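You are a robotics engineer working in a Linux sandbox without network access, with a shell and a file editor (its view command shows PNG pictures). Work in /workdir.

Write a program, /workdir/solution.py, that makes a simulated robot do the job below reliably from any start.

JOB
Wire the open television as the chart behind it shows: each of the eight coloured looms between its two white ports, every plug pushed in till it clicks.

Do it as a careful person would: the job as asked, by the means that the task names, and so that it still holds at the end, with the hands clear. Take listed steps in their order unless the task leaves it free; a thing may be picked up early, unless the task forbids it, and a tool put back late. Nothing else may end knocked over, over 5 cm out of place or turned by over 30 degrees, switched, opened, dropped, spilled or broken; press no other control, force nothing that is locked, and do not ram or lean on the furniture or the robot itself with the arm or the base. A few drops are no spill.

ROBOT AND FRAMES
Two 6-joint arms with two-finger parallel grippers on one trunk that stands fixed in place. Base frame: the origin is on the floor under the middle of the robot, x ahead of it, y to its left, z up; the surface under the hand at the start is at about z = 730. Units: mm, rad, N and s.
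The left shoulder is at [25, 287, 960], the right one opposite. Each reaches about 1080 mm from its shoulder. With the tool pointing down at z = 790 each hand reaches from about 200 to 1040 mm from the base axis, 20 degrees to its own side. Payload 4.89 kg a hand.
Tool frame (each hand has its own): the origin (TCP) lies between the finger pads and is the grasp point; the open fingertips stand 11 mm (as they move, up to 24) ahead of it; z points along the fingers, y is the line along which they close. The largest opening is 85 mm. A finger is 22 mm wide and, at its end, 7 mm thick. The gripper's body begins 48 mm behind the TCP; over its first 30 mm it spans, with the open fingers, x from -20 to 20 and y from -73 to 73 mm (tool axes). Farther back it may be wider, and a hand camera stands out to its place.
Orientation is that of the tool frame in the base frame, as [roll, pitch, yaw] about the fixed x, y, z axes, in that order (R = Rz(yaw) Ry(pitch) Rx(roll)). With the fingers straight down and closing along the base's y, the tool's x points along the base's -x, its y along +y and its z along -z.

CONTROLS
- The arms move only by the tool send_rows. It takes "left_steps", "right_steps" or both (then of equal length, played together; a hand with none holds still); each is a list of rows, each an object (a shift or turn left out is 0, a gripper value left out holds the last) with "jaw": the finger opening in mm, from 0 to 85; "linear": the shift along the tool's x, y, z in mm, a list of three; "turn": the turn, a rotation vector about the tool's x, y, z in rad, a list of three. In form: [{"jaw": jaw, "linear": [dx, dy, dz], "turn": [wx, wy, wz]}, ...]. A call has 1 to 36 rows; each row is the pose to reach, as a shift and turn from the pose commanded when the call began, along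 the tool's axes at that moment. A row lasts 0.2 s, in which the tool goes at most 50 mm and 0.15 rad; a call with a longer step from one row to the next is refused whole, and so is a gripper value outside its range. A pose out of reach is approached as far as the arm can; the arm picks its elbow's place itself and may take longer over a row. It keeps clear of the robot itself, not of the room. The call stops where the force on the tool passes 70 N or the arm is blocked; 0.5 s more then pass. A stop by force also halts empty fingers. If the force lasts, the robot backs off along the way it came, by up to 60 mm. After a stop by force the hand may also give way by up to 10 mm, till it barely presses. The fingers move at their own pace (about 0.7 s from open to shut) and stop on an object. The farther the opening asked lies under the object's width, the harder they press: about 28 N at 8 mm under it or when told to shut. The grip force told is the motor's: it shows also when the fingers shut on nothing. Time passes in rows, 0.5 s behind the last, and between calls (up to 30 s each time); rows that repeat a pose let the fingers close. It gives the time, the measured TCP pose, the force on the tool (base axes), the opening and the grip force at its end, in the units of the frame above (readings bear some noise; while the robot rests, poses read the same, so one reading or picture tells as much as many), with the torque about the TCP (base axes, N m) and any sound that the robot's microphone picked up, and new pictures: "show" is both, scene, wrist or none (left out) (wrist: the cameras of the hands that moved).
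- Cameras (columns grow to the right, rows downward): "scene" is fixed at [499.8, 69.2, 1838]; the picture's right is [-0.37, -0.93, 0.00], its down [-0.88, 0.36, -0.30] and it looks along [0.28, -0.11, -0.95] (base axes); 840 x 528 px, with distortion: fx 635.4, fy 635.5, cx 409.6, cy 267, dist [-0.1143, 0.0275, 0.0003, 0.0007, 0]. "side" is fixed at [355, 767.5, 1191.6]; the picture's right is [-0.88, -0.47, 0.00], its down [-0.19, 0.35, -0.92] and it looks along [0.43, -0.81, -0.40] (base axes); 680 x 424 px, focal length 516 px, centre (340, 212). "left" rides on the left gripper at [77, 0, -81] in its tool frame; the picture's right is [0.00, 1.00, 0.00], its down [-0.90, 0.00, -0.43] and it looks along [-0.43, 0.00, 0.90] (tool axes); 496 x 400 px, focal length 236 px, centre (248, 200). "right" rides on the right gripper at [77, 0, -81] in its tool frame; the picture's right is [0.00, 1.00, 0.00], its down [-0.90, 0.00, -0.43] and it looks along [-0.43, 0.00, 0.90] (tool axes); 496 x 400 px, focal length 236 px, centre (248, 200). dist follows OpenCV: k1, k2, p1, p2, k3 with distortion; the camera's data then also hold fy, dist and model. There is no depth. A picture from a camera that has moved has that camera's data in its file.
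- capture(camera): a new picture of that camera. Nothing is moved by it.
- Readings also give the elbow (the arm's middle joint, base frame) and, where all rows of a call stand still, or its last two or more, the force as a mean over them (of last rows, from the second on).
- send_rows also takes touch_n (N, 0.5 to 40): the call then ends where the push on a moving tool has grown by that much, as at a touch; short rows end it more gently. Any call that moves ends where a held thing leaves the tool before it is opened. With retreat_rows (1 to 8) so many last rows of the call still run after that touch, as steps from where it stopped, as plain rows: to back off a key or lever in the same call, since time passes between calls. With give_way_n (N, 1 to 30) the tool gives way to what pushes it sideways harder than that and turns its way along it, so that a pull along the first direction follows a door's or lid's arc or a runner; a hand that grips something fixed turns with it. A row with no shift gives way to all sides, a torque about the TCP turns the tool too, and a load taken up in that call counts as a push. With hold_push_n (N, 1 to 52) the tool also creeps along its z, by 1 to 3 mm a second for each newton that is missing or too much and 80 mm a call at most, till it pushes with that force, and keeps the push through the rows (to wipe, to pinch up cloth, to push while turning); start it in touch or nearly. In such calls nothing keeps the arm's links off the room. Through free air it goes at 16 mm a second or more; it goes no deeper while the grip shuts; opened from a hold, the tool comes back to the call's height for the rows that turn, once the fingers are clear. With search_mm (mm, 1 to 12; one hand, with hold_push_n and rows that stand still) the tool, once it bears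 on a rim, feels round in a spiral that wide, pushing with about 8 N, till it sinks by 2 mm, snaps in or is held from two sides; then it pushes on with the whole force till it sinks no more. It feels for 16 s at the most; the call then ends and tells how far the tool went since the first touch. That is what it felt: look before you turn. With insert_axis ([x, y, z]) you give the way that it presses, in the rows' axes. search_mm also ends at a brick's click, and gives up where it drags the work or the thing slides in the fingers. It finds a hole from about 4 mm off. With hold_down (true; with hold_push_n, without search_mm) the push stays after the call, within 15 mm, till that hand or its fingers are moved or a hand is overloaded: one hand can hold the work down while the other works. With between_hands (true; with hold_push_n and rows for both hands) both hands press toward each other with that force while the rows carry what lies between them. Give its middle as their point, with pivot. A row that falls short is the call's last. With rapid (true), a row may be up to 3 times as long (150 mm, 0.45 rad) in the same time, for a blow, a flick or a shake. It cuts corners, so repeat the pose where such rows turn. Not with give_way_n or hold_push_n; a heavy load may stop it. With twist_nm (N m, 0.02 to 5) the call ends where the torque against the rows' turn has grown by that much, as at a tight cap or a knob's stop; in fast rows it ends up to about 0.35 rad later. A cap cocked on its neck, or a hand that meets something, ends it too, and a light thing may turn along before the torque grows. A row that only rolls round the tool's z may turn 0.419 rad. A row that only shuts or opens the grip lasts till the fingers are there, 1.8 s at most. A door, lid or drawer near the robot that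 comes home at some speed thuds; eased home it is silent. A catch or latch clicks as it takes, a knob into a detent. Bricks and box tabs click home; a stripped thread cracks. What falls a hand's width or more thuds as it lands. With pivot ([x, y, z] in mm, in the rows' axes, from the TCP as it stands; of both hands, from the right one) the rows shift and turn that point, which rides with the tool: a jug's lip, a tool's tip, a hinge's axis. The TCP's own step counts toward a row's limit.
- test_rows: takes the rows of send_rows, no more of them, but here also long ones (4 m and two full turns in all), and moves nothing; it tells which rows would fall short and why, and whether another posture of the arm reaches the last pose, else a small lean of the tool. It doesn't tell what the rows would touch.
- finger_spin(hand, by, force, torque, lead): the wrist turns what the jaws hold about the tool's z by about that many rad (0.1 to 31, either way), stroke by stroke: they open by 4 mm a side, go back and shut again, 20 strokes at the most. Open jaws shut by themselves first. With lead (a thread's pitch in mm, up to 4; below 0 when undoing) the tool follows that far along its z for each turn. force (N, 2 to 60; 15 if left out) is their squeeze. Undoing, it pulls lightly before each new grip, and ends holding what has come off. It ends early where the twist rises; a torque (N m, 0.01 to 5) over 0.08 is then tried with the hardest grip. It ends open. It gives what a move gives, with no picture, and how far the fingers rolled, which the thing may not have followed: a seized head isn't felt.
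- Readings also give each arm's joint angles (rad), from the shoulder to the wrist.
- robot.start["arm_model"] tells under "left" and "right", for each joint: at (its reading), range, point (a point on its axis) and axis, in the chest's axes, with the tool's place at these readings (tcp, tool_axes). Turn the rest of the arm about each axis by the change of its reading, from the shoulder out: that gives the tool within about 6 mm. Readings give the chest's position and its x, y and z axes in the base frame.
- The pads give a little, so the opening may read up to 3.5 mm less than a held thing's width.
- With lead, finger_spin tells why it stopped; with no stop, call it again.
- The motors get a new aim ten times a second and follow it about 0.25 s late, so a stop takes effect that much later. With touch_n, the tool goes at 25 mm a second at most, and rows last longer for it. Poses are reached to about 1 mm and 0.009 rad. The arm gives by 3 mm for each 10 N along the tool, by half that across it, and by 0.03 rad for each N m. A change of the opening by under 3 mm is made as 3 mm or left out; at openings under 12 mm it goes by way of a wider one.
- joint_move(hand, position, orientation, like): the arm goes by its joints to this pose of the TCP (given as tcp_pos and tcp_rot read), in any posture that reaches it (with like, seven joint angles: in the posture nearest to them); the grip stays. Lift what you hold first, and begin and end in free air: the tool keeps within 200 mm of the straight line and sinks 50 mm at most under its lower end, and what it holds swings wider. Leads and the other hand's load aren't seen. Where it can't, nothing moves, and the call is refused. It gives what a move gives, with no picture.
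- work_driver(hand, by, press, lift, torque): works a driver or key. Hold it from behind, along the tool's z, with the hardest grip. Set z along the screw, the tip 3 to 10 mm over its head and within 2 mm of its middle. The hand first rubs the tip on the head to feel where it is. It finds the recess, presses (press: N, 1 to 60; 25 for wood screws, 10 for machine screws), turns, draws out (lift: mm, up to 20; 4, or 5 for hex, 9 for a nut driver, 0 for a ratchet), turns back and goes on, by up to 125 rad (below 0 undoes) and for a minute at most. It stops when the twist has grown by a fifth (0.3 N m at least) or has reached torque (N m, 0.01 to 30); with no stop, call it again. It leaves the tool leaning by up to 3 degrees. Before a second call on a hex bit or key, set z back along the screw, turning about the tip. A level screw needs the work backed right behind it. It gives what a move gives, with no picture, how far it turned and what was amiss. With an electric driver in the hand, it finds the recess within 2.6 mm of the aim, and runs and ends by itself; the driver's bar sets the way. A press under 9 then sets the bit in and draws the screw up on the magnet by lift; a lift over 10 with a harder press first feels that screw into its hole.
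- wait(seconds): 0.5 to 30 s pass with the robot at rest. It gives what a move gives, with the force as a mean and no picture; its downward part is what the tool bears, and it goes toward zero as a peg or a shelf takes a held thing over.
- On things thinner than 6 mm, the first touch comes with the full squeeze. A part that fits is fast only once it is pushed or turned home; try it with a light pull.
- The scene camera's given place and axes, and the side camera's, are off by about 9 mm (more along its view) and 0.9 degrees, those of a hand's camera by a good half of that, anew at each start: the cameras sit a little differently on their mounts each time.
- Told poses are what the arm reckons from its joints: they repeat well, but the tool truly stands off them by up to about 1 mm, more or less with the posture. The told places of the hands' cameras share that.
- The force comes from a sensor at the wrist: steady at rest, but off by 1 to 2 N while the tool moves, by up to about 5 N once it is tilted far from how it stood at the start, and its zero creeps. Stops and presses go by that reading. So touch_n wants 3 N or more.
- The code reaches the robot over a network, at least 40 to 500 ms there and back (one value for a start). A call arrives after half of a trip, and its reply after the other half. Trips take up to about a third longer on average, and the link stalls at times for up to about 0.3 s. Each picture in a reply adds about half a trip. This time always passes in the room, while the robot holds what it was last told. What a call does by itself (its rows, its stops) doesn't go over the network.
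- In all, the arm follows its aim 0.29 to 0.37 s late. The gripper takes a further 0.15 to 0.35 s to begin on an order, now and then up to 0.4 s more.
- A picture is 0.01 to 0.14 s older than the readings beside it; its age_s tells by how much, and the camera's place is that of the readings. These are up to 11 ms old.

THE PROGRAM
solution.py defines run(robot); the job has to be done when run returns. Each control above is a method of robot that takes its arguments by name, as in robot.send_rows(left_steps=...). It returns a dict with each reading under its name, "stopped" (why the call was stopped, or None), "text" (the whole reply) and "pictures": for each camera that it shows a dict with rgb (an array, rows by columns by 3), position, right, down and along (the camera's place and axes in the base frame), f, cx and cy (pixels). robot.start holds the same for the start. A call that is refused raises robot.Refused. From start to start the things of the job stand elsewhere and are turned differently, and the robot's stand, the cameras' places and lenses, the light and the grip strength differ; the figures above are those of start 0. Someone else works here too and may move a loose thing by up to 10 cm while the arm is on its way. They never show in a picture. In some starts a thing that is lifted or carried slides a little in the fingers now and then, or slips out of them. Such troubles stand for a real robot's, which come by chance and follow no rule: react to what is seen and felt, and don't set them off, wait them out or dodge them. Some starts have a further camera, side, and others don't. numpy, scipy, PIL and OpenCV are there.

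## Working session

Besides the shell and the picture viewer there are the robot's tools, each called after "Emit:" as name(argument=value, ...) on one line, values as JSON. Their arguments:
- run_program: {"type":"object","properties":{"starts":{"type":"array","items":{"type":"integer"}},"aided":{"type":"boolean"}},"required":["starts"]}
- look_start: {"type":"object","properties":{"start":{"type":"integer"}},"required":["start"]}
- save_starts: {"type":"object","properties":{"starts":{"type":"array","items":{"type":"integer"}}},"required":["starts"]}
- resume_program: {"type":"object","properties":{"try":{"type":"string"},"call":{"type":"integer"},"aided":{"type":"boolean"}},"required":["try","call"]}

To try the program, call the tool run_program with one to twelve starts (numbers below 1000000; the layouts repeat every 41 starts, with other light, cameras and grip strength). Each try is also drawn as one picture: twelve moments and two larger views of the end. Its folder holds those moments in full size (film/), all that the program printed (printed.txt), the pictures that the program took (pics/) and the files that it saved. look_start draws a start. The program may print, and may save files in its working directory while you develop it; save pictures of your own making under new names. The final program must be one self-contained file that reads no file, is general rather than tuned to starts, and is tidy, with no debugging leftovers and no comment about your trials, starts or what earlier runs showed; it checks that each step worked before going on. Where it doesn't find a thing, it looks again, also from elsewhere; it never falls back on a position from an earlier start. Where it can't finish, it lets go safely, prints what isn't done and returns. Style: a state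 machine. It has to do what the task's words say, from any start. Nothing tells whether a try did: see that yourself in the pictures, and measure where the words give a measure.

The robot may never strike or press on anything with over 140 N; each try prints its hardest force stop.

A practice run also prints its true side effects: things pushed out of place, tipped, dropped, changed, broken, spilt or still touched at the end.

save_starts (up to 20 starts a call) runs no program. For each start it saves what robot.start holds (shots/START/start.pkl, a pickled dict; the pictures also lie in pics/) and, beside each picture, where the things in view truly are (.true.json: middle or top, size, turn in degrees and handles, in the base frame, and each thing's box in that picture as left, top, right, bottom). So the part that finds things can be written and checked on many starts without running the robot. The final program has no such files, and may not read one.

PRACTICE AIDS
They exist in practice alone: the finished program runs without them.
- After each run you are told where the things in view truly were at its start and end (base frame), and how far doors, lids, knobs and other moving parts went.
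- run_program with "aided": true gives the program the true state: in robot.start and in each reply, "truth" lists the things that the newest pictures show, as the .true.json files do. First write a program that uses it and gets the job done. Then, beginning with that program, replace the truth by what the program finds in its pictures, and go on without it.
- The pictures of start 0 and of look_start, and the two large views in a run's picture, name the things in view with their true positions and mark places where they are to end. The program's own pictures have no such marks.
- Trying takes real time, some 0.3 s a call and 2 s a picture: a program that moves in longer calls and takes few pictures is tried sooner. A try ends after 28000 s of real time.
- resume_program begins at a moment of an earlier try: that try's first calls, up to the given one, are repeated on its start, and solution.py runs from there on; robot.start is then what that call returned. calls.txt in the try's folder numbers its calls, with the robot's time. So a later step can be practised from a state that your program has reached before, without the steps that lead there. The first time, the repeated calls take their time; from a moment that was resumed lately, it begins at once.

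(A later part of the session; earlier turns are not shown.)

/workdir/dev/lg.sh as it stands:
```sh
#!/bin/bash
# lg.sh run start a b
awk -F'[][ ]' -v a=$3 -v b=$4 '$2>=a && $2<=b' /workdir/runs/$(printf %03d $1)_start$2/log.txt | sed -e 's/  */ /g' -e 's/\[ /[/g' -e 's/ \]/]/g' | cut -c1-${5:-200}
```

```bash
cd /workdir/dev; ./lg.sh 26 51 318 545 220
```

```text
[318 729s] view 94 r [-27. -441. 756.]
[318 729s] held 0.5 [-0. 0.05 0.3 0. 0.4 0.12] 0.83 
[318 729s] held 3 [0.85 0.04 1.47 0. -0.35 0.05] 0.82 
[318 729s] CARRY 12 
[319 732s] r 13 [59. -466.5 898.] [-14. 2.9 -13.7] F [-0.9 -0.5 0.4] jaw 12.8 
[320 738s] r 25 [44.2 -3.6 979.5] [39.6 -0.6 0.1] F [-0.8 -0.1 -0.3] jaw 12.8 
[321 751s] r 25 touch9 [-70.9 -96. 809.2] [0.2 -0.2 0.1] F [-0.4 0.2 0.1] jaw 12.8 
[321 751s] ALIGN 12 
[322 751s] view 95 r [-71. -96. 809.]
[322 751s] held 0.5 [0.09 0.07 0.24 -0.03 0.25 -0.61] 0.77 
[322 751s] held 3 [0.91 0.09 1.39 -0.04 -0.61 -0.78] 0.78 
[322 751s] register [-0.09 -0.7 0.02 -0.04 -0.12 -0.1] 40 0.95
[323 753s] r 2 touch6 [-72.4 -95.7 794.2] [0.3 -1.3 -0.] F [-0.5 -0.2 0.2] jaw 12.8 
[324 754s] r 2 [-75.2 -95. 794.7] [0.3 -0.6 -0.1] F [-0.1 -0.1 -1.4] jaw 12.8 
[324 754s] INSERT 12 
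[325 760s] r 27 touch22 [-83.4 -95.5 794.7] [0. -0.1 0.] F [1.7 -3.1 -0.6] jaw 12.8 snap the force on the tool changed by as much as was as
[325 760s] RELEASE 13 
[326 762s] r 4 [-83.9 -94.3 794.9] [0.5 -1.1 -0.1] F [-0.5 -0.4 0.] jaw 18.8 
[327 763s] r 3 [-84.3 -94.7 840.] [0.6 -1. -0.1] F [-0.5 -0.3 -0.5] jaw 18.8 
[327 763s] SURVEY 13 ['pan', 'right']
[329 765s] view 96 r [-0. -0. 890.]
[331 769s] view 97 r [21. -400. 878.]
[333 771s] view 98 r [20. -290. 880.]
[333 771s] plugs red[-13. 257.]1.8 yellow[62. -14.]1.2
[333 771s] PLAN 13 
[333 771s] plan yellow r plug [61.9 -14.1 765.][-1.9 0. 0.] tool[-2. -0. 0.] jaw26 b0.70 gc0.0 -> MAIN lay-2 c0.0
[333 771s] INSPECT 13 
[335 776s] view 99 r [122. -72. 816.]
[337 778s] view 100 r [45. -13. 819.]
[337 778s] measured ('[61. -24.3 769.2][28.7 17.7 8.8]', 1.25, '')
[337 778s] plan yellow r plug [61. -24.3 769.2][28.7 17.7 0.] tool[28. -8. 6.] jaw26 b0.64 gc0.6 -> MAIN lay29 c0.6
[337 778s] GRASP 13 
[338 785s] r 5 [58. -32.2 831.2] [27.5 -8.3 5.3] F [-0.6 -0.2 0.2] jaw 25.2 
[339 787s] r 2 touch6 [57.3 -29.9 801.6] [27.4 -7.8 5.3] F [-0.5 -0.7 0.4] jaw 25.2 
[340 789s] r 2 touch4 [57.2 -29.8 794.9] [28.1 -7.8 5.7] F [0.2 -1.5 1.] jaw 25.2 the force on the tool changed by as much as was as
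[341 791s] r 4 [57.5 -30.9 796.8] [27.9 -7.7 5.5] F [-0.4 -3.5 3.9] jaw 14.0 
[342 791s] view 101 r [57. -31. 797.]
[342 791s] held 0.5 [-0.21 0.15 0.01 -0.13 -0.06 0.47] 0.34 
[342 791s] held 3 [-1.87 -0.02 1.05 -1.5 1.8 0.18] 0.36 
[342 791s] CARRY 13 
[343 800s] r 18 touch9 [-23.2 -148.1 810.5] [-0.4 9.9 0.2] F [-0.3 -0.1 0.] jaw 13.6 
[343 800s] ALIGN 13 
[344 800s] view 102 r [-23. -148. 811.]
[344 800s] held 0.5 [-0.35 0. -0.14 0.1 -0.68 0.57] 0.44 
[344 800s] held 3 [-1.63 0.06 0.87 3.41 -3.3 0.34] 0.44 
[344 800s] register [0.06 -0.39 0.22 -0.03 -0.19 -0.01] 27 0.81
[345 802s] r 2 touch6 [-21.6 -148.3 798.3] [-1.4 8.8 0.2] F [-0.3 -0.3 0.7] jaw 13.6 
[346 803s] r 2 [-18.4 -149.1 799.7] [-0.8 9. -0.2] F [-1.1 -0.1 0.1] jaw 13.6 
[346 803s] INSERT 13 
[347 807s] r 27 touch22 [-14.1 -148.1 798.7] [-0.8 8.5 -0.4] F [-1.2 0.9 -3.2] jaw 13.2 the force on the tool changed by as much as was as
[348 815s] r 3 hold_22 searc2.5 [-8.7 -148.3 800.5] [-0.4 10.7 -0.8] F [-2.5 0.1 -0.5] jaw 12.8 it sank and bears again, or is held from two sides touch: [5.6, 0.0, 1.4]
[349 817s] r 6 touch40 [-21.7 -148.9 798.8] [-0.9 9.2 -0.2] F [-0.1 0.4 0.] jaw 12.8 
[350 819s] r 2 touch20 [-22.3 -148.5 813.2] [-0.9 8.9 0.3] F [0. 0. -0.4] jaw 12.8 
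[350 819s] !! 350:INSERT>ALIGN(yellow)
[350 819s] ALIGN 13 
[351 819s] view 103 r [-22. -148. 813.]
[351 819s] held 0.5 [0.01 0.23 0.01 -0.02 0.33 0.05] 0.43 
[351 819s] held 3 [-2.9 0.25 0.29 0.45 -1.67 -0.39] 0.57 
[351 819s] register [-0.14 -0.1 0.08 0.03 -0.06 -0.05] 25 0.88
[352 821s] r 2 touch6 [-20.8 -148.9 799.2] [-1.3 9.1 -0.1] F [-1.2 -0.1 0.7] jaw 12.8 
[353 822s] r 2 [-20. -148.3 799.4] [-1.3 9.6 0.1] F [-1.1 0. 0.2] jaw 12.8 
[353 822s] INSERT 13 
[354 828s] r 27 touch26 [-6.7 -149. 800.4] [-0.8 7.9 -0.] F [-25.3 -1.1 9.] jaw 13.2 
[355 845s] r 3 hold_26 searc4 [-5.8 -148.2 801.9] [-1.5 10.4 0.4] F [-10. -4.2 3.2] jaw 12.8 touch: [1.2, 0.5, 1.4]
[356 847s] r 7 touch40 [-19.7 -146.7 798.3] [-1.2 9.8 0.3] F [-0.5 -0.6 0.4] jaw 12.8 
[357 849s] r 3 touch40 [-23.4 -148.8 798.4] [-1.1 9.3 0.1] F [-0.2 -0.3 -0.4] jaw 12.8 
[358 850s] r 2 touch20 [-22.2 -149.4 813.] [-1.1 9.3 0.1] F [-0.4 -0.3 -0.1] jaw 12.8 
[358 850s] !! 358:INSERT>ALIGN(yellow)
[358 850s] ALIGN 13 
[359 850s] view 104 r [-22. -149. 813.]
[359 850s] held 0.5 [-0.44 0.17 -0.3 -0.15 0.42 0.15] 0.34 
[359 850s] held 3 [-1.25 0.21 1.06 -1.41 7.09 -0.05] 0.36 
[359 850s] register [-0.15 -0.21 -0.03 0.04 -0.07 0.02] 27 0.85
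[360 852s] r 2 touch6 [-21.3 -149. 800.] [-1.2 9.6 0.3] F [-0.4 0.6 0.2] jaw 12.8 
[361 853s] r 2 [-18.9 -148.8 799.] [-1.7 9.6 0.3] F [-0.9 -0.2 0.5] jaw 12.8 
[361 853s] INSERT 13 
[362 859s] r 23 touch34 [-5.3 -148.3 800.2] [-0.8 8.3 -0.] F [-29.8 -3.2 7.6] jaw 12.8 
[363 876s] r 3 hold_34 searc4 [-2.4 -150.1 806.6] [-1.7 10.7 3.6] F [-5.2 3. -5.] jaw 13.2 ouch: [3.1, -1.7, 6.2]
[364 878s] r 9 touch40 [-20.6 -149.7 801.2] [-1.3 10.4 0.3] F [-0. -0.3 0.5] jaw 13.2 
[365 880s] r 2 touch40 [-22.3 -148.4 799.6] [-1.5 9.7 0.5] F [-0.6 -1. 0.2] jaw 13.2 
[366 881s] r 2 touch20 [-22.9 -148.9 813.2] [-1.5 9.7 0.5] F [-0.3 0.5 -0.4] jaw 13.2 
[366 881s] !! 366:INSERT>PUT_DOWN(yellow)
[366 881s] PUT_DOWN 13 
[367 884s] r 2 touch15 [-47.8 -148.6 823.2] [-1.4 9.6 -0.2] F [-0.6 -0.1 0.2] jaw 13.2 
[368 886s] r 2 touch8 [-47.8 -148.5 796.7] [-1.5 9.6 0.5] F [0.1 -0.8 1.8] jaw 13.2 the force on the tool changed by as much as was as
[368 886s] RELEASE 13 
[369 888s] r 4 [-47.7 -148.2 795.9] [-1.5 9.6 0.5] F [-0.5 -0.1 0.6] jaw 18.8 
[370 889s] r 2 [-47.9 -148.4 841.2] [-1.5 9.7 0.5] F [-0.1 -0.3 -0.5] jaw 18.8 
[370 889s] SURVEY 13 ['pan', 'pan']
[372 891s] view 105 r [-1. 0. 890.]
[372 891s] plugs red[-13. 257.]1.8 yellow[-25. -168.]0.9
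[372 891s] PLAN 13 
[372 891s] plan yellow r plug [-24.8 -167.9 765.][-101.4 0. 0.] tool[-101. -19. 0.] jaw26 b0.52 gc0.6 -> MAIN lay-101 c0.6
[372 891s] INSPECT 13 
[374 896s] view 106 r [-43. -265. 820.]
[376 898s] view 107 r [-24. -169. 822.]
[376 898s] measured None
[376 898s] !! 376:INSPECT>SURVEY(yellow)
[376 898s] SURVEY 13 ['pan']
[378 907s] view 108 r [-0. 1. 890.]
[378 907s] plugs red[-13. 257.]1.8 yellow[-27. -167.]0.9
[378 907s] PLAN 13 
[378 907s] plan yellow r plug [-26.8 -166.9 765.][-111.5 0. 0.] tool[-111. -19. 0.] jaw26 b0.52 gc1.8 -> MAIN lay-111 c1.8
[378 907s] INSPECT 13 
[380 912s] view 109 r [-61. -259. 821.]
[382 915s] view 110 r [-26. -169. 821.]
[382 915s] measured ('[-25.6 -155.2 772.1][-52. 33.6 -14.3]', 1.09, '')
[382 915s] !! 382:INSPECT>PLAN(yellow)
[382 915s] PLAN 13 
[382 915s] plan yellow r cord [-31. -126.5 762.][-90. 0. 0.] tool[-90. -0. 0.] jaw13 b0.00 gc0.3 -> [-62. -143. -56.] lay-90 c7.0
[382 915s] INSPECT 13 
[384 924s] view 111 r [-30. -203. 826.]
[386 926s] view 112 r [-29. -109. 816.]
[386 926s] plan yellow r cord [-31. -132.5 762.][-90. 0. 0.] tool[-90. -0. 0.] jaw13 b0.00 gc0.3 -> [-62. -149. -21.] lay-90 c7.3
[386 926s] GRASP 13 
[387 931s] r 2 [-30.7 -131.9 824.3] [-90.3 -0.2 0.] F [-0.4 -0.2 -0.3] jaw 12.8 
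[388 933s] r 2 touch6 [-31.2 -132.1 793.9] [-89.8 0.2 0.2] F [-0.9 -0.3 0.4] jaw 12.8 
[389 934s] r 2 touch4 [-30.6 -132.6 785.] [-90.3 -0.3 0.] F [-0.2 0.1 0.3] jaw 12.8 the force on the tool changed by as much as was as
[390 936s] r 4 [-30.6 -132.6 785.] [-90.3 -0.2 0.] F [-0.3 -0.1 0.2] jaw 2.4 
[390 936s] CARRY 13 
[391 942s] r 16 touch9 [-62.1 -149.1 786.6] [-21.6 -0.2 0.] F [-0.3 -0.1 0.4] jaw 2.4 
[391 942s] !! 391:shift(yellow)
[391 942s] RELEASE 13 
[392 944s] r 4 [-62. -149.1 786.7] [-21.6 -0.2 0.] F [-0.2 -0.3 0.4] jaw 12.4 
[393 945s] r 2 [-61.7 -148.8 831.2] [-21.6 -0.2 0.] F [-0.7 0.3 -0.7] jaw 12.4 
[393 945s] SURVEY 13 ['pan', 'pan']
[395 948s] view 113 r [1. -0. 890.]
[395 948s] plugs red[-13. 257.]1.8 yellow[-54. -170.]1.3
[395 948s] PLAN 13 
[395 948s] plan yellow r plug [-54.1 -170. 765.][53.2 0. -0.] tool[53. 30. -0.] jaw26 b0.18 gc7.9 -> MAIN lay53 c7.9
[395 948s] INSPECT 13 
[397 954s] view 114 r [-51. -163. 837.]
[399 956s] view 115 r [-10. -109. 829.]
[399 956s] measured ('[-55.5 -165.1 766.7][51.5 26.9 89.]', 1.18, '')
[399 956s] plan yellow r plug [-55.5 -165.1 766.7][51.5 26.9 0.] tool[51. -27. 0.] jaw26 b0.00 gc5.9 -> MAIN lay51 c5.9
[399 956s] GRASP 13 
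[400 962s] r 5 [-53.2 -163.3 831.1] [51.7 -27. 0.3] F [-0.6 -0.2 0.4] jaw 25.2 
[401 965s] r 3 touch6 [-54. -163.1 799.7] [51.5 -27.2 -0.2] F [-1.1 0.2 0.9] jaw 25.2 
[402 966s] r 2 touch4 [-53.6 -163.3 793.3] [51.7 -26.6 0.1] F [-0.6 -0.5 -0.4] jaw 25.2 the force on the tool changed by as much as was as
[403 967s] r 2 [-53.5 -163.3 838.3] [51.6 -26.5 0.1] F [-0.5 -0.2 -0.5] jaw 25.2 
[403 967s] !! 403:GRASP>SURVEY(yellow)
[403 967s] SURVEY 13 ['pan']
[405 970s] view 116 r [-0. 1. 890.]
[405 970s] plugs red[-13. 257.]1.8 yellow[-50. -171.]1.3
[405 970s] PLAN 13 
[405 970s] plan yellow r plug [-49.9 -170.6 765.][50.2 0. -0.] tool[50. -19. -0.] jaw20 b0.26 gc4.6 -> MAIN lay50 c4.6
[405 970s] INSPECT 13 
[407 974s] view 117 r [12. -95. 821.]
[409 976s] view 118 r [-50. -169. 820.]
[409 976s] measured ('[-58. -170.5 751.1][-166.4 -4.5 2.2]', 1.05, '')
[409 976s] !! 409:INSPECT>PLAN(yellow)
[409 976s] PLAN 13 
[409 976s] plan yellow l cord [-69.9 -144.2 762.][-50.9 0. 0.] tool[-51. -0. 0.] jaw13 b0.00 gc0.5 -> [-9. -41. -120.] lay-51 c11.8
[409 976s] INSPECT 13 
[412 996s] view 119 l [-80. -133. 877.]
[414 998s] view 120 l [-79. -133. 813.]
[414 998s] plan yellow l cord [-51.8 -149. 762.][-124.8 0. 0.] tool[-102. 46. 0.] jaw22 b0.00 gc3.3 -> [-51. -114. -125.] lay-125 c12.5
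[414 998s] GRASP 13 
[415 1004s] l 19 [-50.2 -140. 825.4] [-101.8 45.5 0.4] F [-0.1 1. -0.7] jaw 22.0 
[416 1007s] l 3 touch6 [-50.3 -140.1 794.4] [-102. 45.8 -0.2] F [0. 0.8 0.3] jaw 22.0 
[417 1008s] l 2 touch4 [-49.2 -139.2 786.7] [-102. 45.9 -0.2] F [-0.4 0.7 2.5] jaw 22.0 
[418 1010s] l 4 [-49.3 -139.1 786.9] [-101.4 46. -0.2] F [-0.9 0.8 2.6] jaw 0.0 
[419 1012s] l 4 [-48.8 -138.9 786.8] [-101.5 46.1 -0.1] F [0.9 0.4 3.6] jaw 11.6 
[420 1013s] l 3 [-49.9 -139.5 830.3] [-101.4 45.9 -0.2] F [-0.5 1.4 -0.6] jaw 12.0 
[420 1013s] !! 420:GRASP>SURVEY(yellow)
[420 1013s] SURVEY 13 ['pan', 'pan', 'pan']
[422 1017s] view 121 l [1. 0. 889.]
[422 1017s] plugs red[-13. 257.]1.8 yellow[-47. -171.]1.3
[422 1017s] PLAN 13 
[422 1017s] plan yellow r plug [-47. -171.1 765.][21.1 0. 0.] tool[21. -0. 0.] jaw26 b0.47 gc1.7 -> MAIN lay21 c1.7
[422 1017s] INSPECT 13 
[425 1027s] view 122 r [23. -142. 830.]
[427 1029s] view 123 r [-63. -176. 819.]
[427 1029s] measured ('[-46. -168.9 766.][19.5 -3.6 4.3]', 1.19, '')
[427 1029s] plan yellow r plug [-46. -168.9 766.][19.5 -3.6 0.] tool[19. 4. 0.] jaw26 b0.39 gc2.0 -> MAIN lay19 c2.0
[427 1029s] GRASP 13 
[428 1035s] r 2 [-55.5 -172.8 828.7] [19.5 3.5 -0.] F [-0.8 -1. -0.5] jaw 25.2 
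[429 1037s] r 2 touch6 [-56.2 -172. 799.4] [19.5 3.5 -0.] F [-0.4 0. -0.2] jaw 25.2 
[430 1039s] r 2 touch4 [-55.7 -172.4 789.5] [19.5 3.5 -0.] F [-1. 0.2 0.5] jaw 25.2 
[431 1041s] r 4 [-55.8 -172.6 790.4] [19.5 4.1 -0.] F [-0.4 -0.6 2.1] jaw 10.0 
[431 1041s] !! 431:GRASP>TURN_OVER(yellow)
[431 1041s] TURN_OVER 13 
[432 1046s] r 9 touch15 [-48.4 -131. 811.5] [20. 0.2 -54.4] F [-0.8 0.6 0.8] jaw 10.0 
[433 1047s] r 2 touch8 [-48.2 -131.5 789.6] [20. 0.3 -53.7] F [-0.9 -0.4 7.] jaw 10.0 
[433 1047s] RELEASE 13 
[434 1050s] r 4 [-47.9 -131.8 790.] [20. 0.3 -53.5] F [-0.2 0.4 2.4] jaw 15.6 
[435 1051s] r 2 [-61.2 -97.5 813.6] [19.6 -0. -54.5] F [-0.7 0.3 1.5] jaw 16.0 
[435 1051s] SURVEY 13 ['pan', 'pan']
[437 1054s] view 124 r [0. 0. 891.]
[437 1054s] plugs red[-13. 257.]1.8 yellow[-34. -156.]1.3
[437 1054s] PLAN 13 
[437 1054s] plan yellow r plug [-34.5 -155.5 765.][25.2 0. -0.] tool[25. -10. -0.] jaw26 b0.62 gc0.2 -> MAIN lay25 c0.2
[437 1054s] INSPECT 13 
[439 1057s] view 125 r [43. -118. 815.]
[441 1059s] view 126 r [-43. -158. 821.]
[441 1059s] measured ('[-34.2 -155.9 768.7][27.2 -0.2 53.8]', 1.54, '')
[441 1059s] !! 441:INSPECT>PLAN(yellow)
[441 1059s] PLAN 13 
[441 1059s] plan yellow r plug [-34.2 -155.9 768.7][27.2 -0.2 0.] tool[27. -30. -0.] jaw26 b0.31 gc6.3 -> MAIN lay27 c7.0
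[441 1059s] INSPECT 13 
[443 1069s] view 127 r [0. -136. 825.]
[445 1072s] view 128 r [-50. -163. 822.]
[445 1072s] measured ('[-34.3 -155.8 769.1][27.2 -0.6 53.6]', 1.57, '')
[445 1072s] plan yellow r plug [-34.3 -155.8 769.1][27.2 -0.6 -0.] tool[27. -18. 0.] jaw26 b0.11 gc6.0 -> MAIN lay27 c6.5
[445 1072s] GRASP 13 
[446 1079s] r 4 [-38.8 -158.1 830.5] [27.3 -18.3 -0.1] F [-0.8 -0.8 0.2] jaw 25.6 
[447 1081s] r 2 touch6 [-37.9 -158.1 800.6] [27.3 -18.3 -0.1] F [-0.2 -0.8 0.] jaw 25.6 
[448 1082s] r 2 touch4 [-38.5 -157.6 790.7] [27.3 -18.3 -0.1] F [-0.7 -0.3 0.4] jaw 25.6 
[449 1084s] r 4 [-38.4 -157.6 790.9] [27.2 -18.2 -0.1] F [-0.6 -0.4 1.5] jaw 10.0 
[449 1084s] !! 449:GRASP>TURN_OVER(yellow)
[449 1084s] TURN_OVER 13 
[450 1089s] r 13 touch15 [-62.1 -160.2 813.9] [8.3 -11.1 55.9] F [-0.1 -0.9 -1.3] jaw 10.0 
[451 1091s] r 2 touch8 [-62.3 -159.6 789.2] [8.5 -10.6 56.] F [0.6 -0.8 -1.1] jaw 10.0 
[451 1091s] RELEASE 13 
[452 1093s] r 4 [-62.2 -159.7 789.2] [8.5 -10.6 56.] F [0.5 -0.8 -1.2] jaw 16.0 
[453 1095s] r 3 [-66.6 -195.9 815.4] [8.3 -10.6 56.] F [0.9 -0.3 -1.6] jaw 16.0 
[453 1095s] SURVEY 13 ['pan', 'pan']
[455 1098s] view 129 r [-0. 1. 891.]
[455 1098s] plugs red[-13. 257.]1.8 yellow[-57. -159.]1.5
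[455 1098s] PLAN 13 
[455 1098s] plan yellow r plug [-57.2 -159.4 765.][18.6 -0. 0.] tool[19. 0. 0.] jaw26 b0.47 gc4.1 -> MAIN lay19 c4.1
[455 1098s] INSPECT 13 
[457 1101s] view 130 r [14. -134. 829.]
[459 1103s] view 131 r [-74. -163. 818.]
[459 1103s] measured ('[-57.8 -153.3 772.9][18.1 -0.5 -58.7]', 1.55, '')
[459 1103s] !! 459:INSPECT>PLAN(yellow)
[459 1103s] PLAN 13 
[459 1103s] plan yellow r plug [-57.8 -153.3 772.9][18.1 -0.5 0.] tool[18. 1. 0.] jaw26 b0.31 gc7.8 -> MAIN lay18 c7.8
[459 1103s] INSPECT 13 
[461 1112s] view 132 r [13. -128. 838.]
[463 1114s] view 133 r [-75. -157. 826.]
[463 1114s] measured ('[-57.7 -153.2 773.1][17.7 -0.5 -58.4]', 1.56, '')
[463 1114s] plan yellow r plug [-57.7 -153.2 773.1][17.7 -0.5 0.] tool[18. -9. -0.] jaw26 b0.29 gc7.6 -> MAIN lay18 c7.6
[463 1114s] GRASP 13 
[464 1122s] r 3 [-64.1 -155.1 833.5] [17.6 -8.9 0.1] F [-0.2 -0.5 -0.2] jaw 25.6 
[465 1124s] r 3 touch6 [-64.2 -155.5 801.6] [17.6 -9.4 -0.] F [-0.2 -0.9 0.2] jaw 25.6 
[466 1125s] r 2 touch4 [-63.8 -155.2 793.4] [17.6 -9.4 -0.] F [-0.2 -0.1 0.7] jaw 25.6 
[467 1127s] r 4 [-63.9 -155.2 793.4] [17.6 -8.9 0.1] F [0.3 -0.3 0.1] jaw 10.0 
[467 1127s] !! 467:GRASP>TURN_OVER(yellow)
[467 1127s] TURN_OVER 13 
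[468 1132s] r 13 touch15 [-56.7 -117.9 813.4] [9.9 -5.8 -55.3] F [-0.9 0.9 1.] jaw 10.0 
[469 1133s] r 2 touch8 [-56. -117.3 790.7] [10. -5.4 -54.2] F [-0.2 0.3 5.] jaw 10.0 
[469 1133s] RELEASE 13 
[470 1136s] r 4 [-55.5 -117.4 791.2] [10.2 -5.5 -53.8] F [0.2 -1.2 3.7] jaw 15.6 
[471 1137s] r 2 [-67.4 -82.9 815.2] [10. -5.2 -54.5] F [-1.3 0.1 0.9] jaw 16.0 
[471 1137s] SURVEY 13 ['pan', 'pan']
[473 1140s] view 134 r [1. -0. 890.]
[473 1140s] plugs red[-13. 257.]1.8 yellow[-58. -148.]1.0
[473 1140s] PLAN 13 
[473 1140s] plan yellow r plug [-58.4 -148.1 765.][-146.2 0. 0.] tool[-146. -0. 0.] jaw26 b0.70 gc2.4 -> MAIN lay-146 c2.4
[473 1140s] INSPECT 13 
[475 1145s] view 135 r [-122. -191. 829.]
[477 1148s] view 136 r [-43. -140. 819.]
[477 1148s] measured ('[-51.8 -138.5 767.6][46.5 0.3 -4.8]', 1.01, '')
[477 1148s] plan yellow r plug [-51.8 -138.5 767.6][46.5 0.3 0.] tool[47. -0. 0.] jaw26 b0.70 gc1.2 -> MAIN lay47 c1.2
[477 1148s] GRASP 13 
[478 1158s] r 33 [-55.7 -144.3 825.2] [15.9 -0.3 -0.1] F [-0.3 -0.2 -0.3] jaw 26.0 
[479 1160s] r 5 [-57.8 -144.4 827.1] [46.6 -0.4 0.3] F [-0.5 -0.7 -0.2] jaw 26.0 
[480 1162s] r 3 touch6 [-57.4 -144.4 795.8] [46.4 -0.5 -0.2] F [-0.2 -0.2 0.6] jaw 26.0 
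[481 1164s] r 2 touch4 [-57.9 -144.6 787.2] [46.4 -0.4 0.3] F [-0.6 -0.3 -0.4] jaw 26.0 
[482 1166s] r 4 [-57.9 -144.7 787.2] [46.4 -0.4 0.3] F [-0.6 -0.5 -0.3] jaw 10.0 
[482 1166s] !! 482:GRASP>TURN_OVER(yellow)
[482 1166s] TURN_OVER 13 
[483 1171s] r 13 touch15 [-36. -168.2 813.2] [12.4 -0. 54.4] F [0.7 -0.5 -1.1] jaw 10.0 
[484 1173s] r 2 touch8 [-36.3 -169. 787.4] [11.8 -0. 54.3] F [0.4 -0.8 -1.2] jaw 10.0 
[484 1173s] RELEASE 13 
[485 1175s] r 4 [-36.4 -169. 787.5] [11.8 -0. 54.2] F [-0.4 -0.4 -0.7] jaw 16.4 
[486 1176s] r 3 [-29. -205.2 813.7] [11.8 0.1 54.3] F [0.2 -0.1 -1.2] jaw 16.4 
[486 1176s] SURVEY 13 ['pan', 'pan']
[488 1180s] view 137 r [-0. -1. 891.]
[488 1180s] plugs red[-13. 257.]1.8 yellow[-40. -158.]1.3
[488 1180s] PLAN 13 
[488 1180s] plan yellow r plug [-40.1 -157.6 765.][0.5 0. 0.] tool[1. -10. -0.] jaw26 b0.62 gc3.8 -> MAIN lay1 c3.8
[488 1180s] INSPECT 13 
[490 1183s] view 138 r [46. -155. 815.]
[492 1185s] view 139 r [-49. -156. 821.]
[492 1185s] measured None
[492 1185s] !! 492:INSPECT>SURVEY(yellow)
[492 1185s] SURVEY 13 ['pan']
[494 1190s] view 140 r [-1. 1. 889.]
[494 1190s] plugs red[-13. 257.]1.8 yellow[-41. -157.]1.3
[494 1190s] PLAN 13 
[494 1190s] plan yellow r plug [-40.5 -157.2 765.][0.2 0. 0.] tool[0. -19. -0.] jaw26 b0.52 gc5.4 -> MAIN lay0 c5.4
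[494 1190s] INSPECT 13 
[496 1193s] view 141 r [58. -156. 821.]
[498 1195s] view 142 r [-39. -156. 822.]
[498 1195s] measured ('[-45.5 -149.9 782.9][27.3 -28.5 91.5]', 1.14, '')
[498 1195s] !! 498:INSPECT>PLAN(yellow)
[498 1195s] PLAN 13 
[498 1195s] plan yellow r plug [-45.5 -149.9 782.9][27.3 -28.5 0.] tool[27. 29. 0.] jaw26 b0.00 gc11.0 -> MAIN lay27 c11.0
[498 1195s] INSPECT 13 
[500 1203s] view 143 r [-39. -145. 855.]
[502 1205s] view 144 r [21. -113. 847.]
[502 1205s] measured ('[-52.7 -154. 763.7][-157.5 -1.1 1.6]', 1.19, '')
[502 1205s] plan yellow r plug [-52.7 -154. 763.7][-157.5 -1.1 0.] tool[-158. 1. 0.] jaw26 b0.54 gc4.8 -> MAIN lay-158 c4.8
[502 1205s] GRASP 13 
[503 1213s] r 21 [-35.9 -146.6 828.] [-134.7 1.5 -0.] F [0. 0.2 -0.6] jaw 26.0 
[504 1215s] r 4 [-44.4 -150.3 824.8] [-157.5 0.9 -0.3] F [-0.2 0.2 -0.1] jaw 26.0 
[505 1217s] r 2 touch6 [-44.4 -150.5 795.7] [-157.4 0.9 0.2] F [-0.4 -0.1 0.1] jaw 26.0 
[506 1218s] r 2 touch4 [-44.4 -150.4 787.2] [-157.4 1.4 -0.3] F [-0.2 -0.9 1.9] jaw 26.0 the force on the tool changed by as much as was as
[507 1220s] r 4 [-44.6 -150.1 787.7] [-157.4 1.4 -0.3] F [-0.4 -0.2 2.3] jaw 10.0 
[507 1220s] !! 507:GRASP>TURN_OVER(yellow)
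[507 1220s] TURN_OVER 13 
[508 1224s] r 11 touch15 [-40.2 -123.4 814.7] [-88.7 0.5 -0.1] F [-0.7 -0.9 -0.3] jaw 10.0 
[509 1226s] r 1 touch8 [-39.9 -123.5 791.5] [-88.9 0.3 0.3] F [-0.2 0. 0.2] jaw 10.0 
[509 1226s] RELEASE 13 
[510 1228s] r 4 [-40.2 -123.7 790.5] [-88.4 0.3 0.3] F [-0.1 0. -0.1] jaw 16.0 
[511 1229s] r 2 [-40.4 -123.7 836.] [-88.4 0.3 0.3] F [-0.2 -0.5 -1.] jaw 16.0 
[511 1229s] SURVEY 13 ['pan', 'pan']
[513 1233s] view 145 r [1. -0. 890.]
[513 1233s] plugs red[-13. 257.]1.8 yellow[-36. -143.]1.2
[513 1233s] PLAN 13 
[513 1233s] plan yellow r plug [-35.9 -143.4 765.][20.7 0. 0.] tool[21. -10. 0.] jaw26 b0.62 gc2.6 -> MAIN lay21 c2.6
[513 1233s] INSPECT 13 
[515 1236s] view 146 r [44. -112. 816.]
[517 1238s] view 147 r [-44. -145. 821.]
[517 1238s] measured None
[517 1238s] !! 517:INSPECT>SURVEY(yellow)
[517 1238s] SURVEY 13 ['pan']
[519 1242s] view 148 r [0. -0. 890.]
[519 1242s] plugs red[-13. 257.]1.8 yellow[-35. -143.]1.2
[519 1242s] PLAN 13 
[519 1242s] plan yellow r plug [-35.5 -143.3 765.][19.9 0. -0.] tool[20. -19. 0.] jaw26 b0.52 gc3.0 -> MAIN lay20 c3.0
[519 1242s] INSPECT 13 
[521 1245s] view 149 r [57. -109. 820.]
[523 1248s] view 150 r [-35. -142. 821.]
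[523 1248s] measured ('[-38.1 -135.6 777.1][47.7 -32.8 83.3]', 1.44, '')
[523 1248s] !! 523:INSPECT>PLAN(yellow)
[523 1248s] PLAN 13 
[523 1248s] plan yellow r plug [-38.1 -135.6 777.1][47.7 -32.8 -0.] tool[48. 43. 0.] jaw26 b0.00 gc7.7 -> MAIN lay48 c8.8
[523 1248s] INSPECT 13 
[525 1256s] view 151 r [-31. -125. 876.]
[527 1259s] view 152 r [11. -79. 841.]
[527 1259s] measured ('[-38.6 -135.7 777.7][46.9 -31.8 88.5]', 1.43, '')
[527 1259s] plan yellow r plug [-38.6 -135.7 777.7][46.9 -31.8 0.] tool[47. 32. 0.] jaw26 b0.00 gc7.4 -> MAIN lay47 c8.5
[527 1259s] GRASP 13 
[528 1265s] r 7 [-50.2 -148.1 829.4] [46.5 32. -0.1] F [0.2 0.2 -0.3] jaw 25.6 
[529 1267s] r 2 touch6 [-50.9 -148.6 799.1] [47. 31.9 0.] F [-0.1 0.6 -0.3] jaw 25.6 
[530 1269s] r 2 touch4 [-49.9 -148. 789.5] [47. 31.9 0.] F [-0.3 0.3 -0.6] jaw 25.6 
[531 1271s] r 4 [-49.9 -148.1 789.3] [47. 31.4 0.2] F [-0.2 0.2 -0.6] jaw 10.0 
[531 1271s] !! 531:GRASP>TURN_OVER(yellow)
[531 1271s] TURN_OVER 13 
[532 1274s] r 11 touch15 [-31. -174.9 813.2] [12.9 0.1 54.5] F [0.3 -0.4 -1.3] jaw 10.0 
[533 1276s] r 2 touch8 [-31.5 -174.2 787.6] [12.9 -0.4 54.4] F [0.5 -0.2 -0.3] jaw 10.0 
[533 1276s] RELEASE 13 
[534 1278s] r 4 [-31.5 -174.3 787.7] [12.9 -0.4 54.3] F [0.4 0.2 0.] jaw 16.0 
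[535 1280s] r 3 [-24.6 -210. 814.5] [12.9 -0.4 54.3] F [0.3 -0. -1.1] jaw 16.0 
[535 1280s] SURVEY 13 ['pan', 'pan']
[537 1282s] view 153 r [1. -0. 890.]
[537 1282s] plugs red[-13. 257.]1.8 yellow[-43. -151.]1.3
[537 1282s] PLAN 13 
[537 1282s] plan red l plug [-13.4 257.3 735.][-178.4 0. 0.] tool[3. 10. -6.] jaw30 b0.47 gc1.2 -> POWER lay34 c3.7
[537 1282s] INSPECT 13 
[540 1291s] view 154 l [49. 268. 828.]
[542 1294s] view 155 l [-37. 260. 782.]
[542 1294s] measured ('[-13.1 256.6 735.2][-177.6 0.6 0.1]', 1.68, 'TRUE d[-0.1 0.5 -0.2] yaw182.0 tilt90')
[542 1294s] plan red l plug [-13.1 256.6 735.2][-177.6 0.6 0.] tool[3. 10. -6.] jaw30 b0.48 gc1.6 -> POWER lay34 c4.0
[542 1294s] GRASP 13 
[543 1298s] l 3 [-7.5 263.1 797.4] [3.4 10.4 -5.9] F [0.8 0.2 0.7] jaw 30.0 
[544 1300s] l 3 touch6 [-7.5 260.7 767.2] [3.4 10.4 -5.9] F [1.1 -0.2 1.] jaw 30.0 
[545 1301s] l 2 touch4 [-7.3 258.6 758.] [3.4 10.4 -5.9] F [1.1 0.2 1.5] jaw 30.0 
```

```bash
cd /workdir/dev; cat vs.py vz.py lib.py; python vs.py 26 51 96 99 100 101 102 103 104 105 107
```

```text
# vs.py run start n1 n2 ... : contact sheet of views (flipped upright)
import sys,glob,pickle
sys.path.insert(0,'/workdir/dev')
from u import *
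run,st=int(sys.argv[1]),sys.argv[2]; ims=[]
for a in sys.argv[3:]:
    if ':' in a: st,a=a.split(':')
    f=glob.glob(f'/workdir/runs/{run:03d}_start{st}/v{int(a):03d}*.pkl')[0]; p=pickle.load(open(f,'rb'))
    ims.append(label(flip(np.uint8((p['rgb']/255)**.75*255)),st+' '+f.split('/')[-1][:-4]))
save('vs',grid(ims,3 if len(ims)>4 else 2))
# vz.py run st:n ... : zoom on the fingertips
import sys,glob,pickle
sys.path.insert(0,'/workdir/dev')
from u import *
run=int(sys.argv[1]); ims=[]
for a in sys.argv[2:]:
    st,a=a.split(':')
    f=glob.glob(f'/workdir/runs/{run:03d}_start{st}/v{int(a):03d}*.pkl')[0]; p=pickle.load(open(f,'rb'))
    ims.append(label(flip(up(np.uint8((p['rgb'][150:330,158:338]/255)**.75*255),2.2)),st+' '+f.split('/')[-1][:-4]))
save('vs',grid(ims,4))
import glob,sys,time
from u import *
src=''.join(open(f).read() for f in sorted(glob.glob('/workdir/dev/parts/p*.py')))
open('/tmp/_sol.py','w').write(src)
exec(compile(src,'/tmp/_sol.py','exec'))
np.set_printoptions(suppress=True,precision=3,linewidth=170)
class Fake:
    def __init__(s,n): s.start=load(n)
def oldview(hand,run,n):
    c=pk(run,n); r=c['rot']
    return View(hand,np.float32(c['rgb']),(c['f'],c['cx'],c['cy']),frame(c['tcp'],r[2],r[1],r[0]),c['jaw'])
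def canvas(view,k=2,gamma=0.8): return np.ascontiguousarray(np.uint8(up(np.float32(np.clip(view.rgb/255,0,1)**gamma*255),k).clip(0,255)))
def line(im,a,b,k,col): cv2.line(im,tuple(np.int32(((np.array(a)+.5)*k-.5)*8)),tuple(np.int32(((np.array(b)+.5)*k-.5)*8)),col,1,cv2.LINE_AA,3)
def wire(im,view,C,k,col=(255,255,0)):
    P=view.project(C)
    if (apply(inv(view.camera),C)[:,2]<10).any(): return
    for i in range(8):
        for b in (1,2,4):
            if not i&b: line(im,P[i],P[i|b],k,col)
def dots(im,P,k,col,r=1):
    for p in P: cv2.circle(im,tuple(np.int32(((p+.5)*k-.5)*8)),r*8,col,-1,cv2.LINE_AA,3)
def outline(im,mask,k,col):
    cs,_=cv2.findContours(up(np.uint8(mask>0),k,cv2.INTER_NEAREST),cv2.RETR_LIST,cv2.CHAIN_APPROX_NONE); cv2.drawContours(im,cs,-1,col,1)
def session(run,start):
    d=glob.glob(f'/workdir/runs/{run:03d}_start{start}')[0]
    rb=Fake(start%41 if start%41<40 else 0); H={s:Hand(rb,s) for s in ('left','right')}
    b,c=pickle.load(open(d+'/cal.pkl','rb'))
    for h,(m,g) in zip(H.values(),c): h.base_to_tv=b; h.mount=m; h.gain=g; h.robot=rb
    def view(n):
        f=glob.glob(d+'/v%03d*.pkl'%n)[0]; p=pickle.load(open(f,'rb'))
        return View(H[p['side']],np.float32(p['rgb']),p['lens'],p['tool'],p['jaw'])
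    if run==9:
        balance_white(H['left'],[view(n) for n in range(2,7)]); balance_white(H['right'],[view(n) for n in range(13,18)])
    return H,view
PAL=np.array([(0,220,0),(150,0,255),(130,70,20),(255,255,0),(255,0,0),(255,140,0),(255,160,220),(0,80,255),(40,40,40)],np.uint8)
LM={l.name:l for l in LOOMS}
def crop(view,loom,plug,size=300,txt='',mm=26,held=False):
    c=view.project(plug[:3,3]); h=int(mm*view.lens[0]/apply(inv(view.camera),plug[:3,3])[2]); k=size/(2*h)
    M=np.c_[np.eye(2)*k,size/2-c*k]; im=cv2.warpAffine(np.uint8((view.rgb/255)**.8*255),M,(size,size),flags=cv2.INTER_CUBIC)
    e,vis=plug_edges(loom,apply(inv(plug),view.camera[:3,3]),True)
    for p in view.project(apply(plug,e.points[vis])): cv2.circle(im,tuple(np.int32((M@[*p,1])*8)),8,(255,255,255),-1,cv2.LINE_AA,3)
    im=flip(im)
    for i,t in enumerate(txt.split('\n')): im=label(im,t,(3,14+15*i),s=0.42)
    return im
def rpy(T): return np.degrees(Rotation.from_matrix(T[:3,:3]).as_euler('ZYX'))
def showmap(L,k=1,sl=np.s_[:,:]):
    im=np.zeros(L.labels.shape+(3,),np.uint8)+np.where(L.bare,70,30)[...,None].astype(np.uint8)
    im[L.labels==UNSEEN]//=2
    for i in range(8): im[L.labels==i]=PAL[i]
    im=np.ascontiguousarray(up(im,k,cv2.INTER_NEAREST))
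    px=lambda P:((np.asarray(P)[...,:2]-L.points[0,0,:2])/CELL)[...,::-1]
    for l,c in L.cords.items():
        q=px(c)
        for a,b in zip(q[::4],q[2::4]): line(im,a,b,k,(255,255,255))
    for l in LOOMS:
        for e in L.ends(l):
            w=l.width/2; q=px(apply(e,[(-12.5,-w,0),(5.5,-w,0),(16,0,0),(5.5,w,0),(-12.5,w,0),(-12.5,-w,0)]))
            for a,b in zip(q,q[1:]): line(im,a,b,k,(255,255,255))
    return flip(im)
```

View /workdir/v/vs.png

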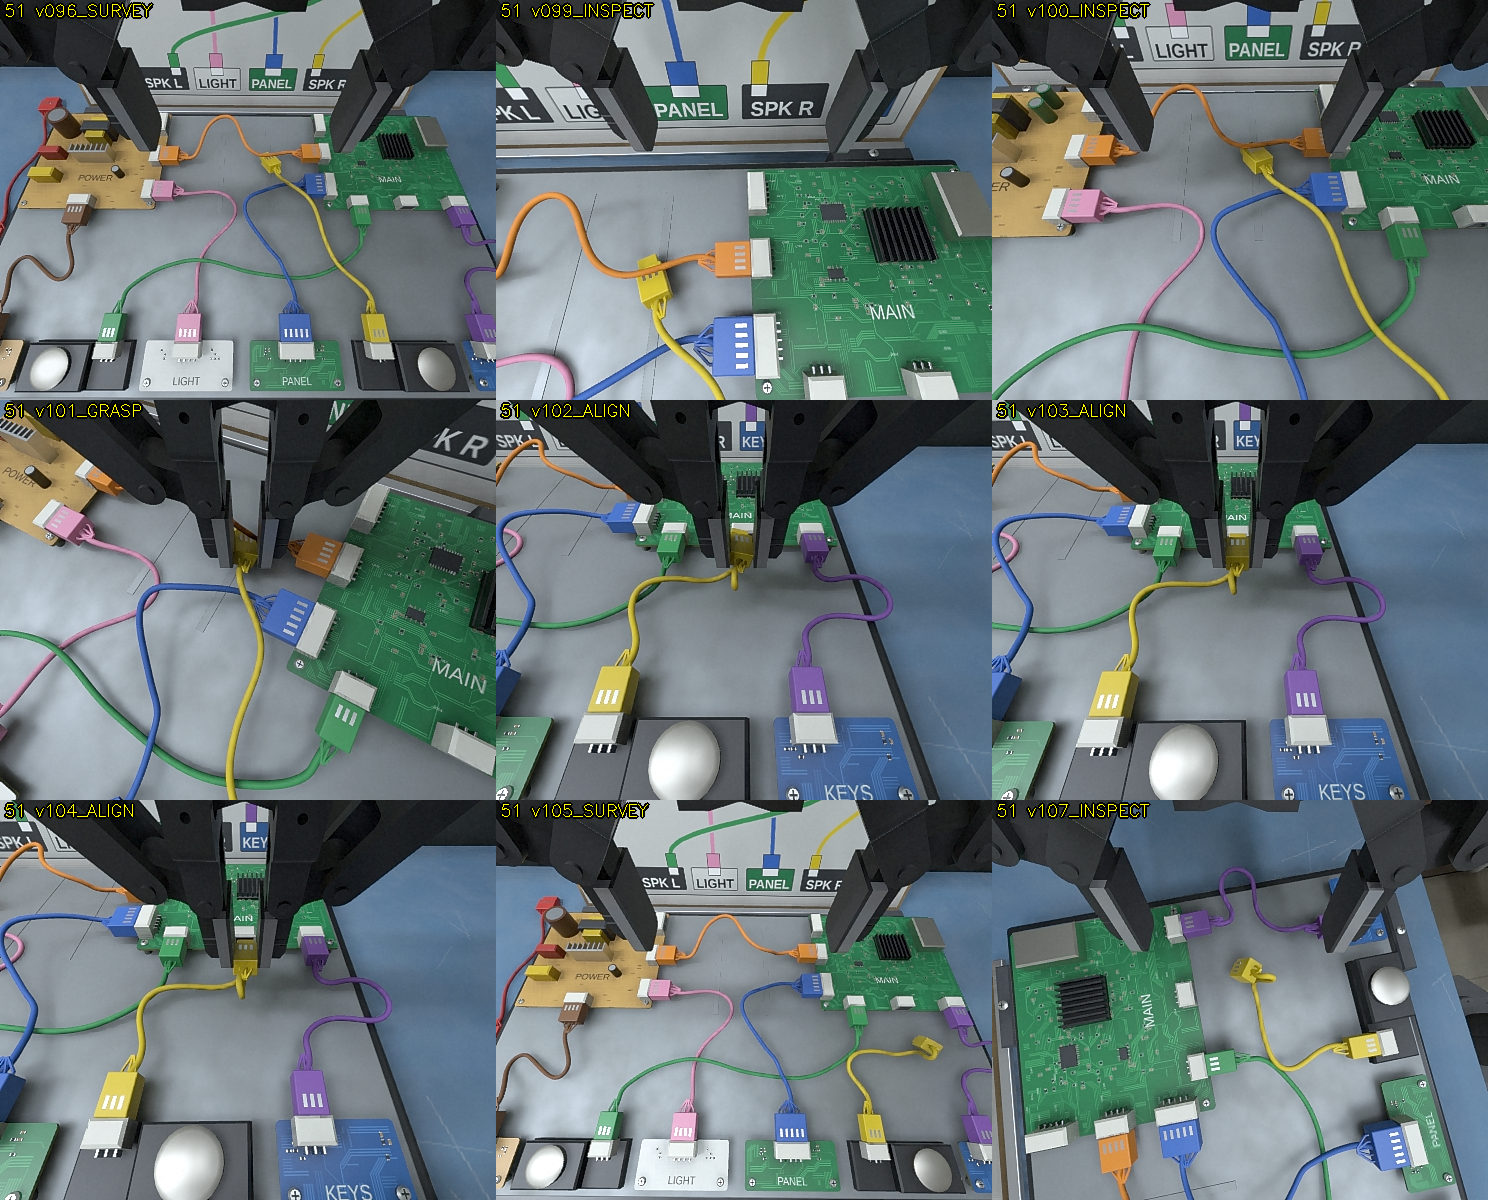

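```bash
cd /workdir/dev; python vz.py 26 51:94 51:95 51:101 51:102 51:103 51:104 51:107 51:110 51:115 51:118 51:126 51:131; cp /workdir/v/vs.png /workdir/v/vz.png;  python vs.py 26 51 109 114 122 125 130 135 138 141 149
```

```text
(no output)
```

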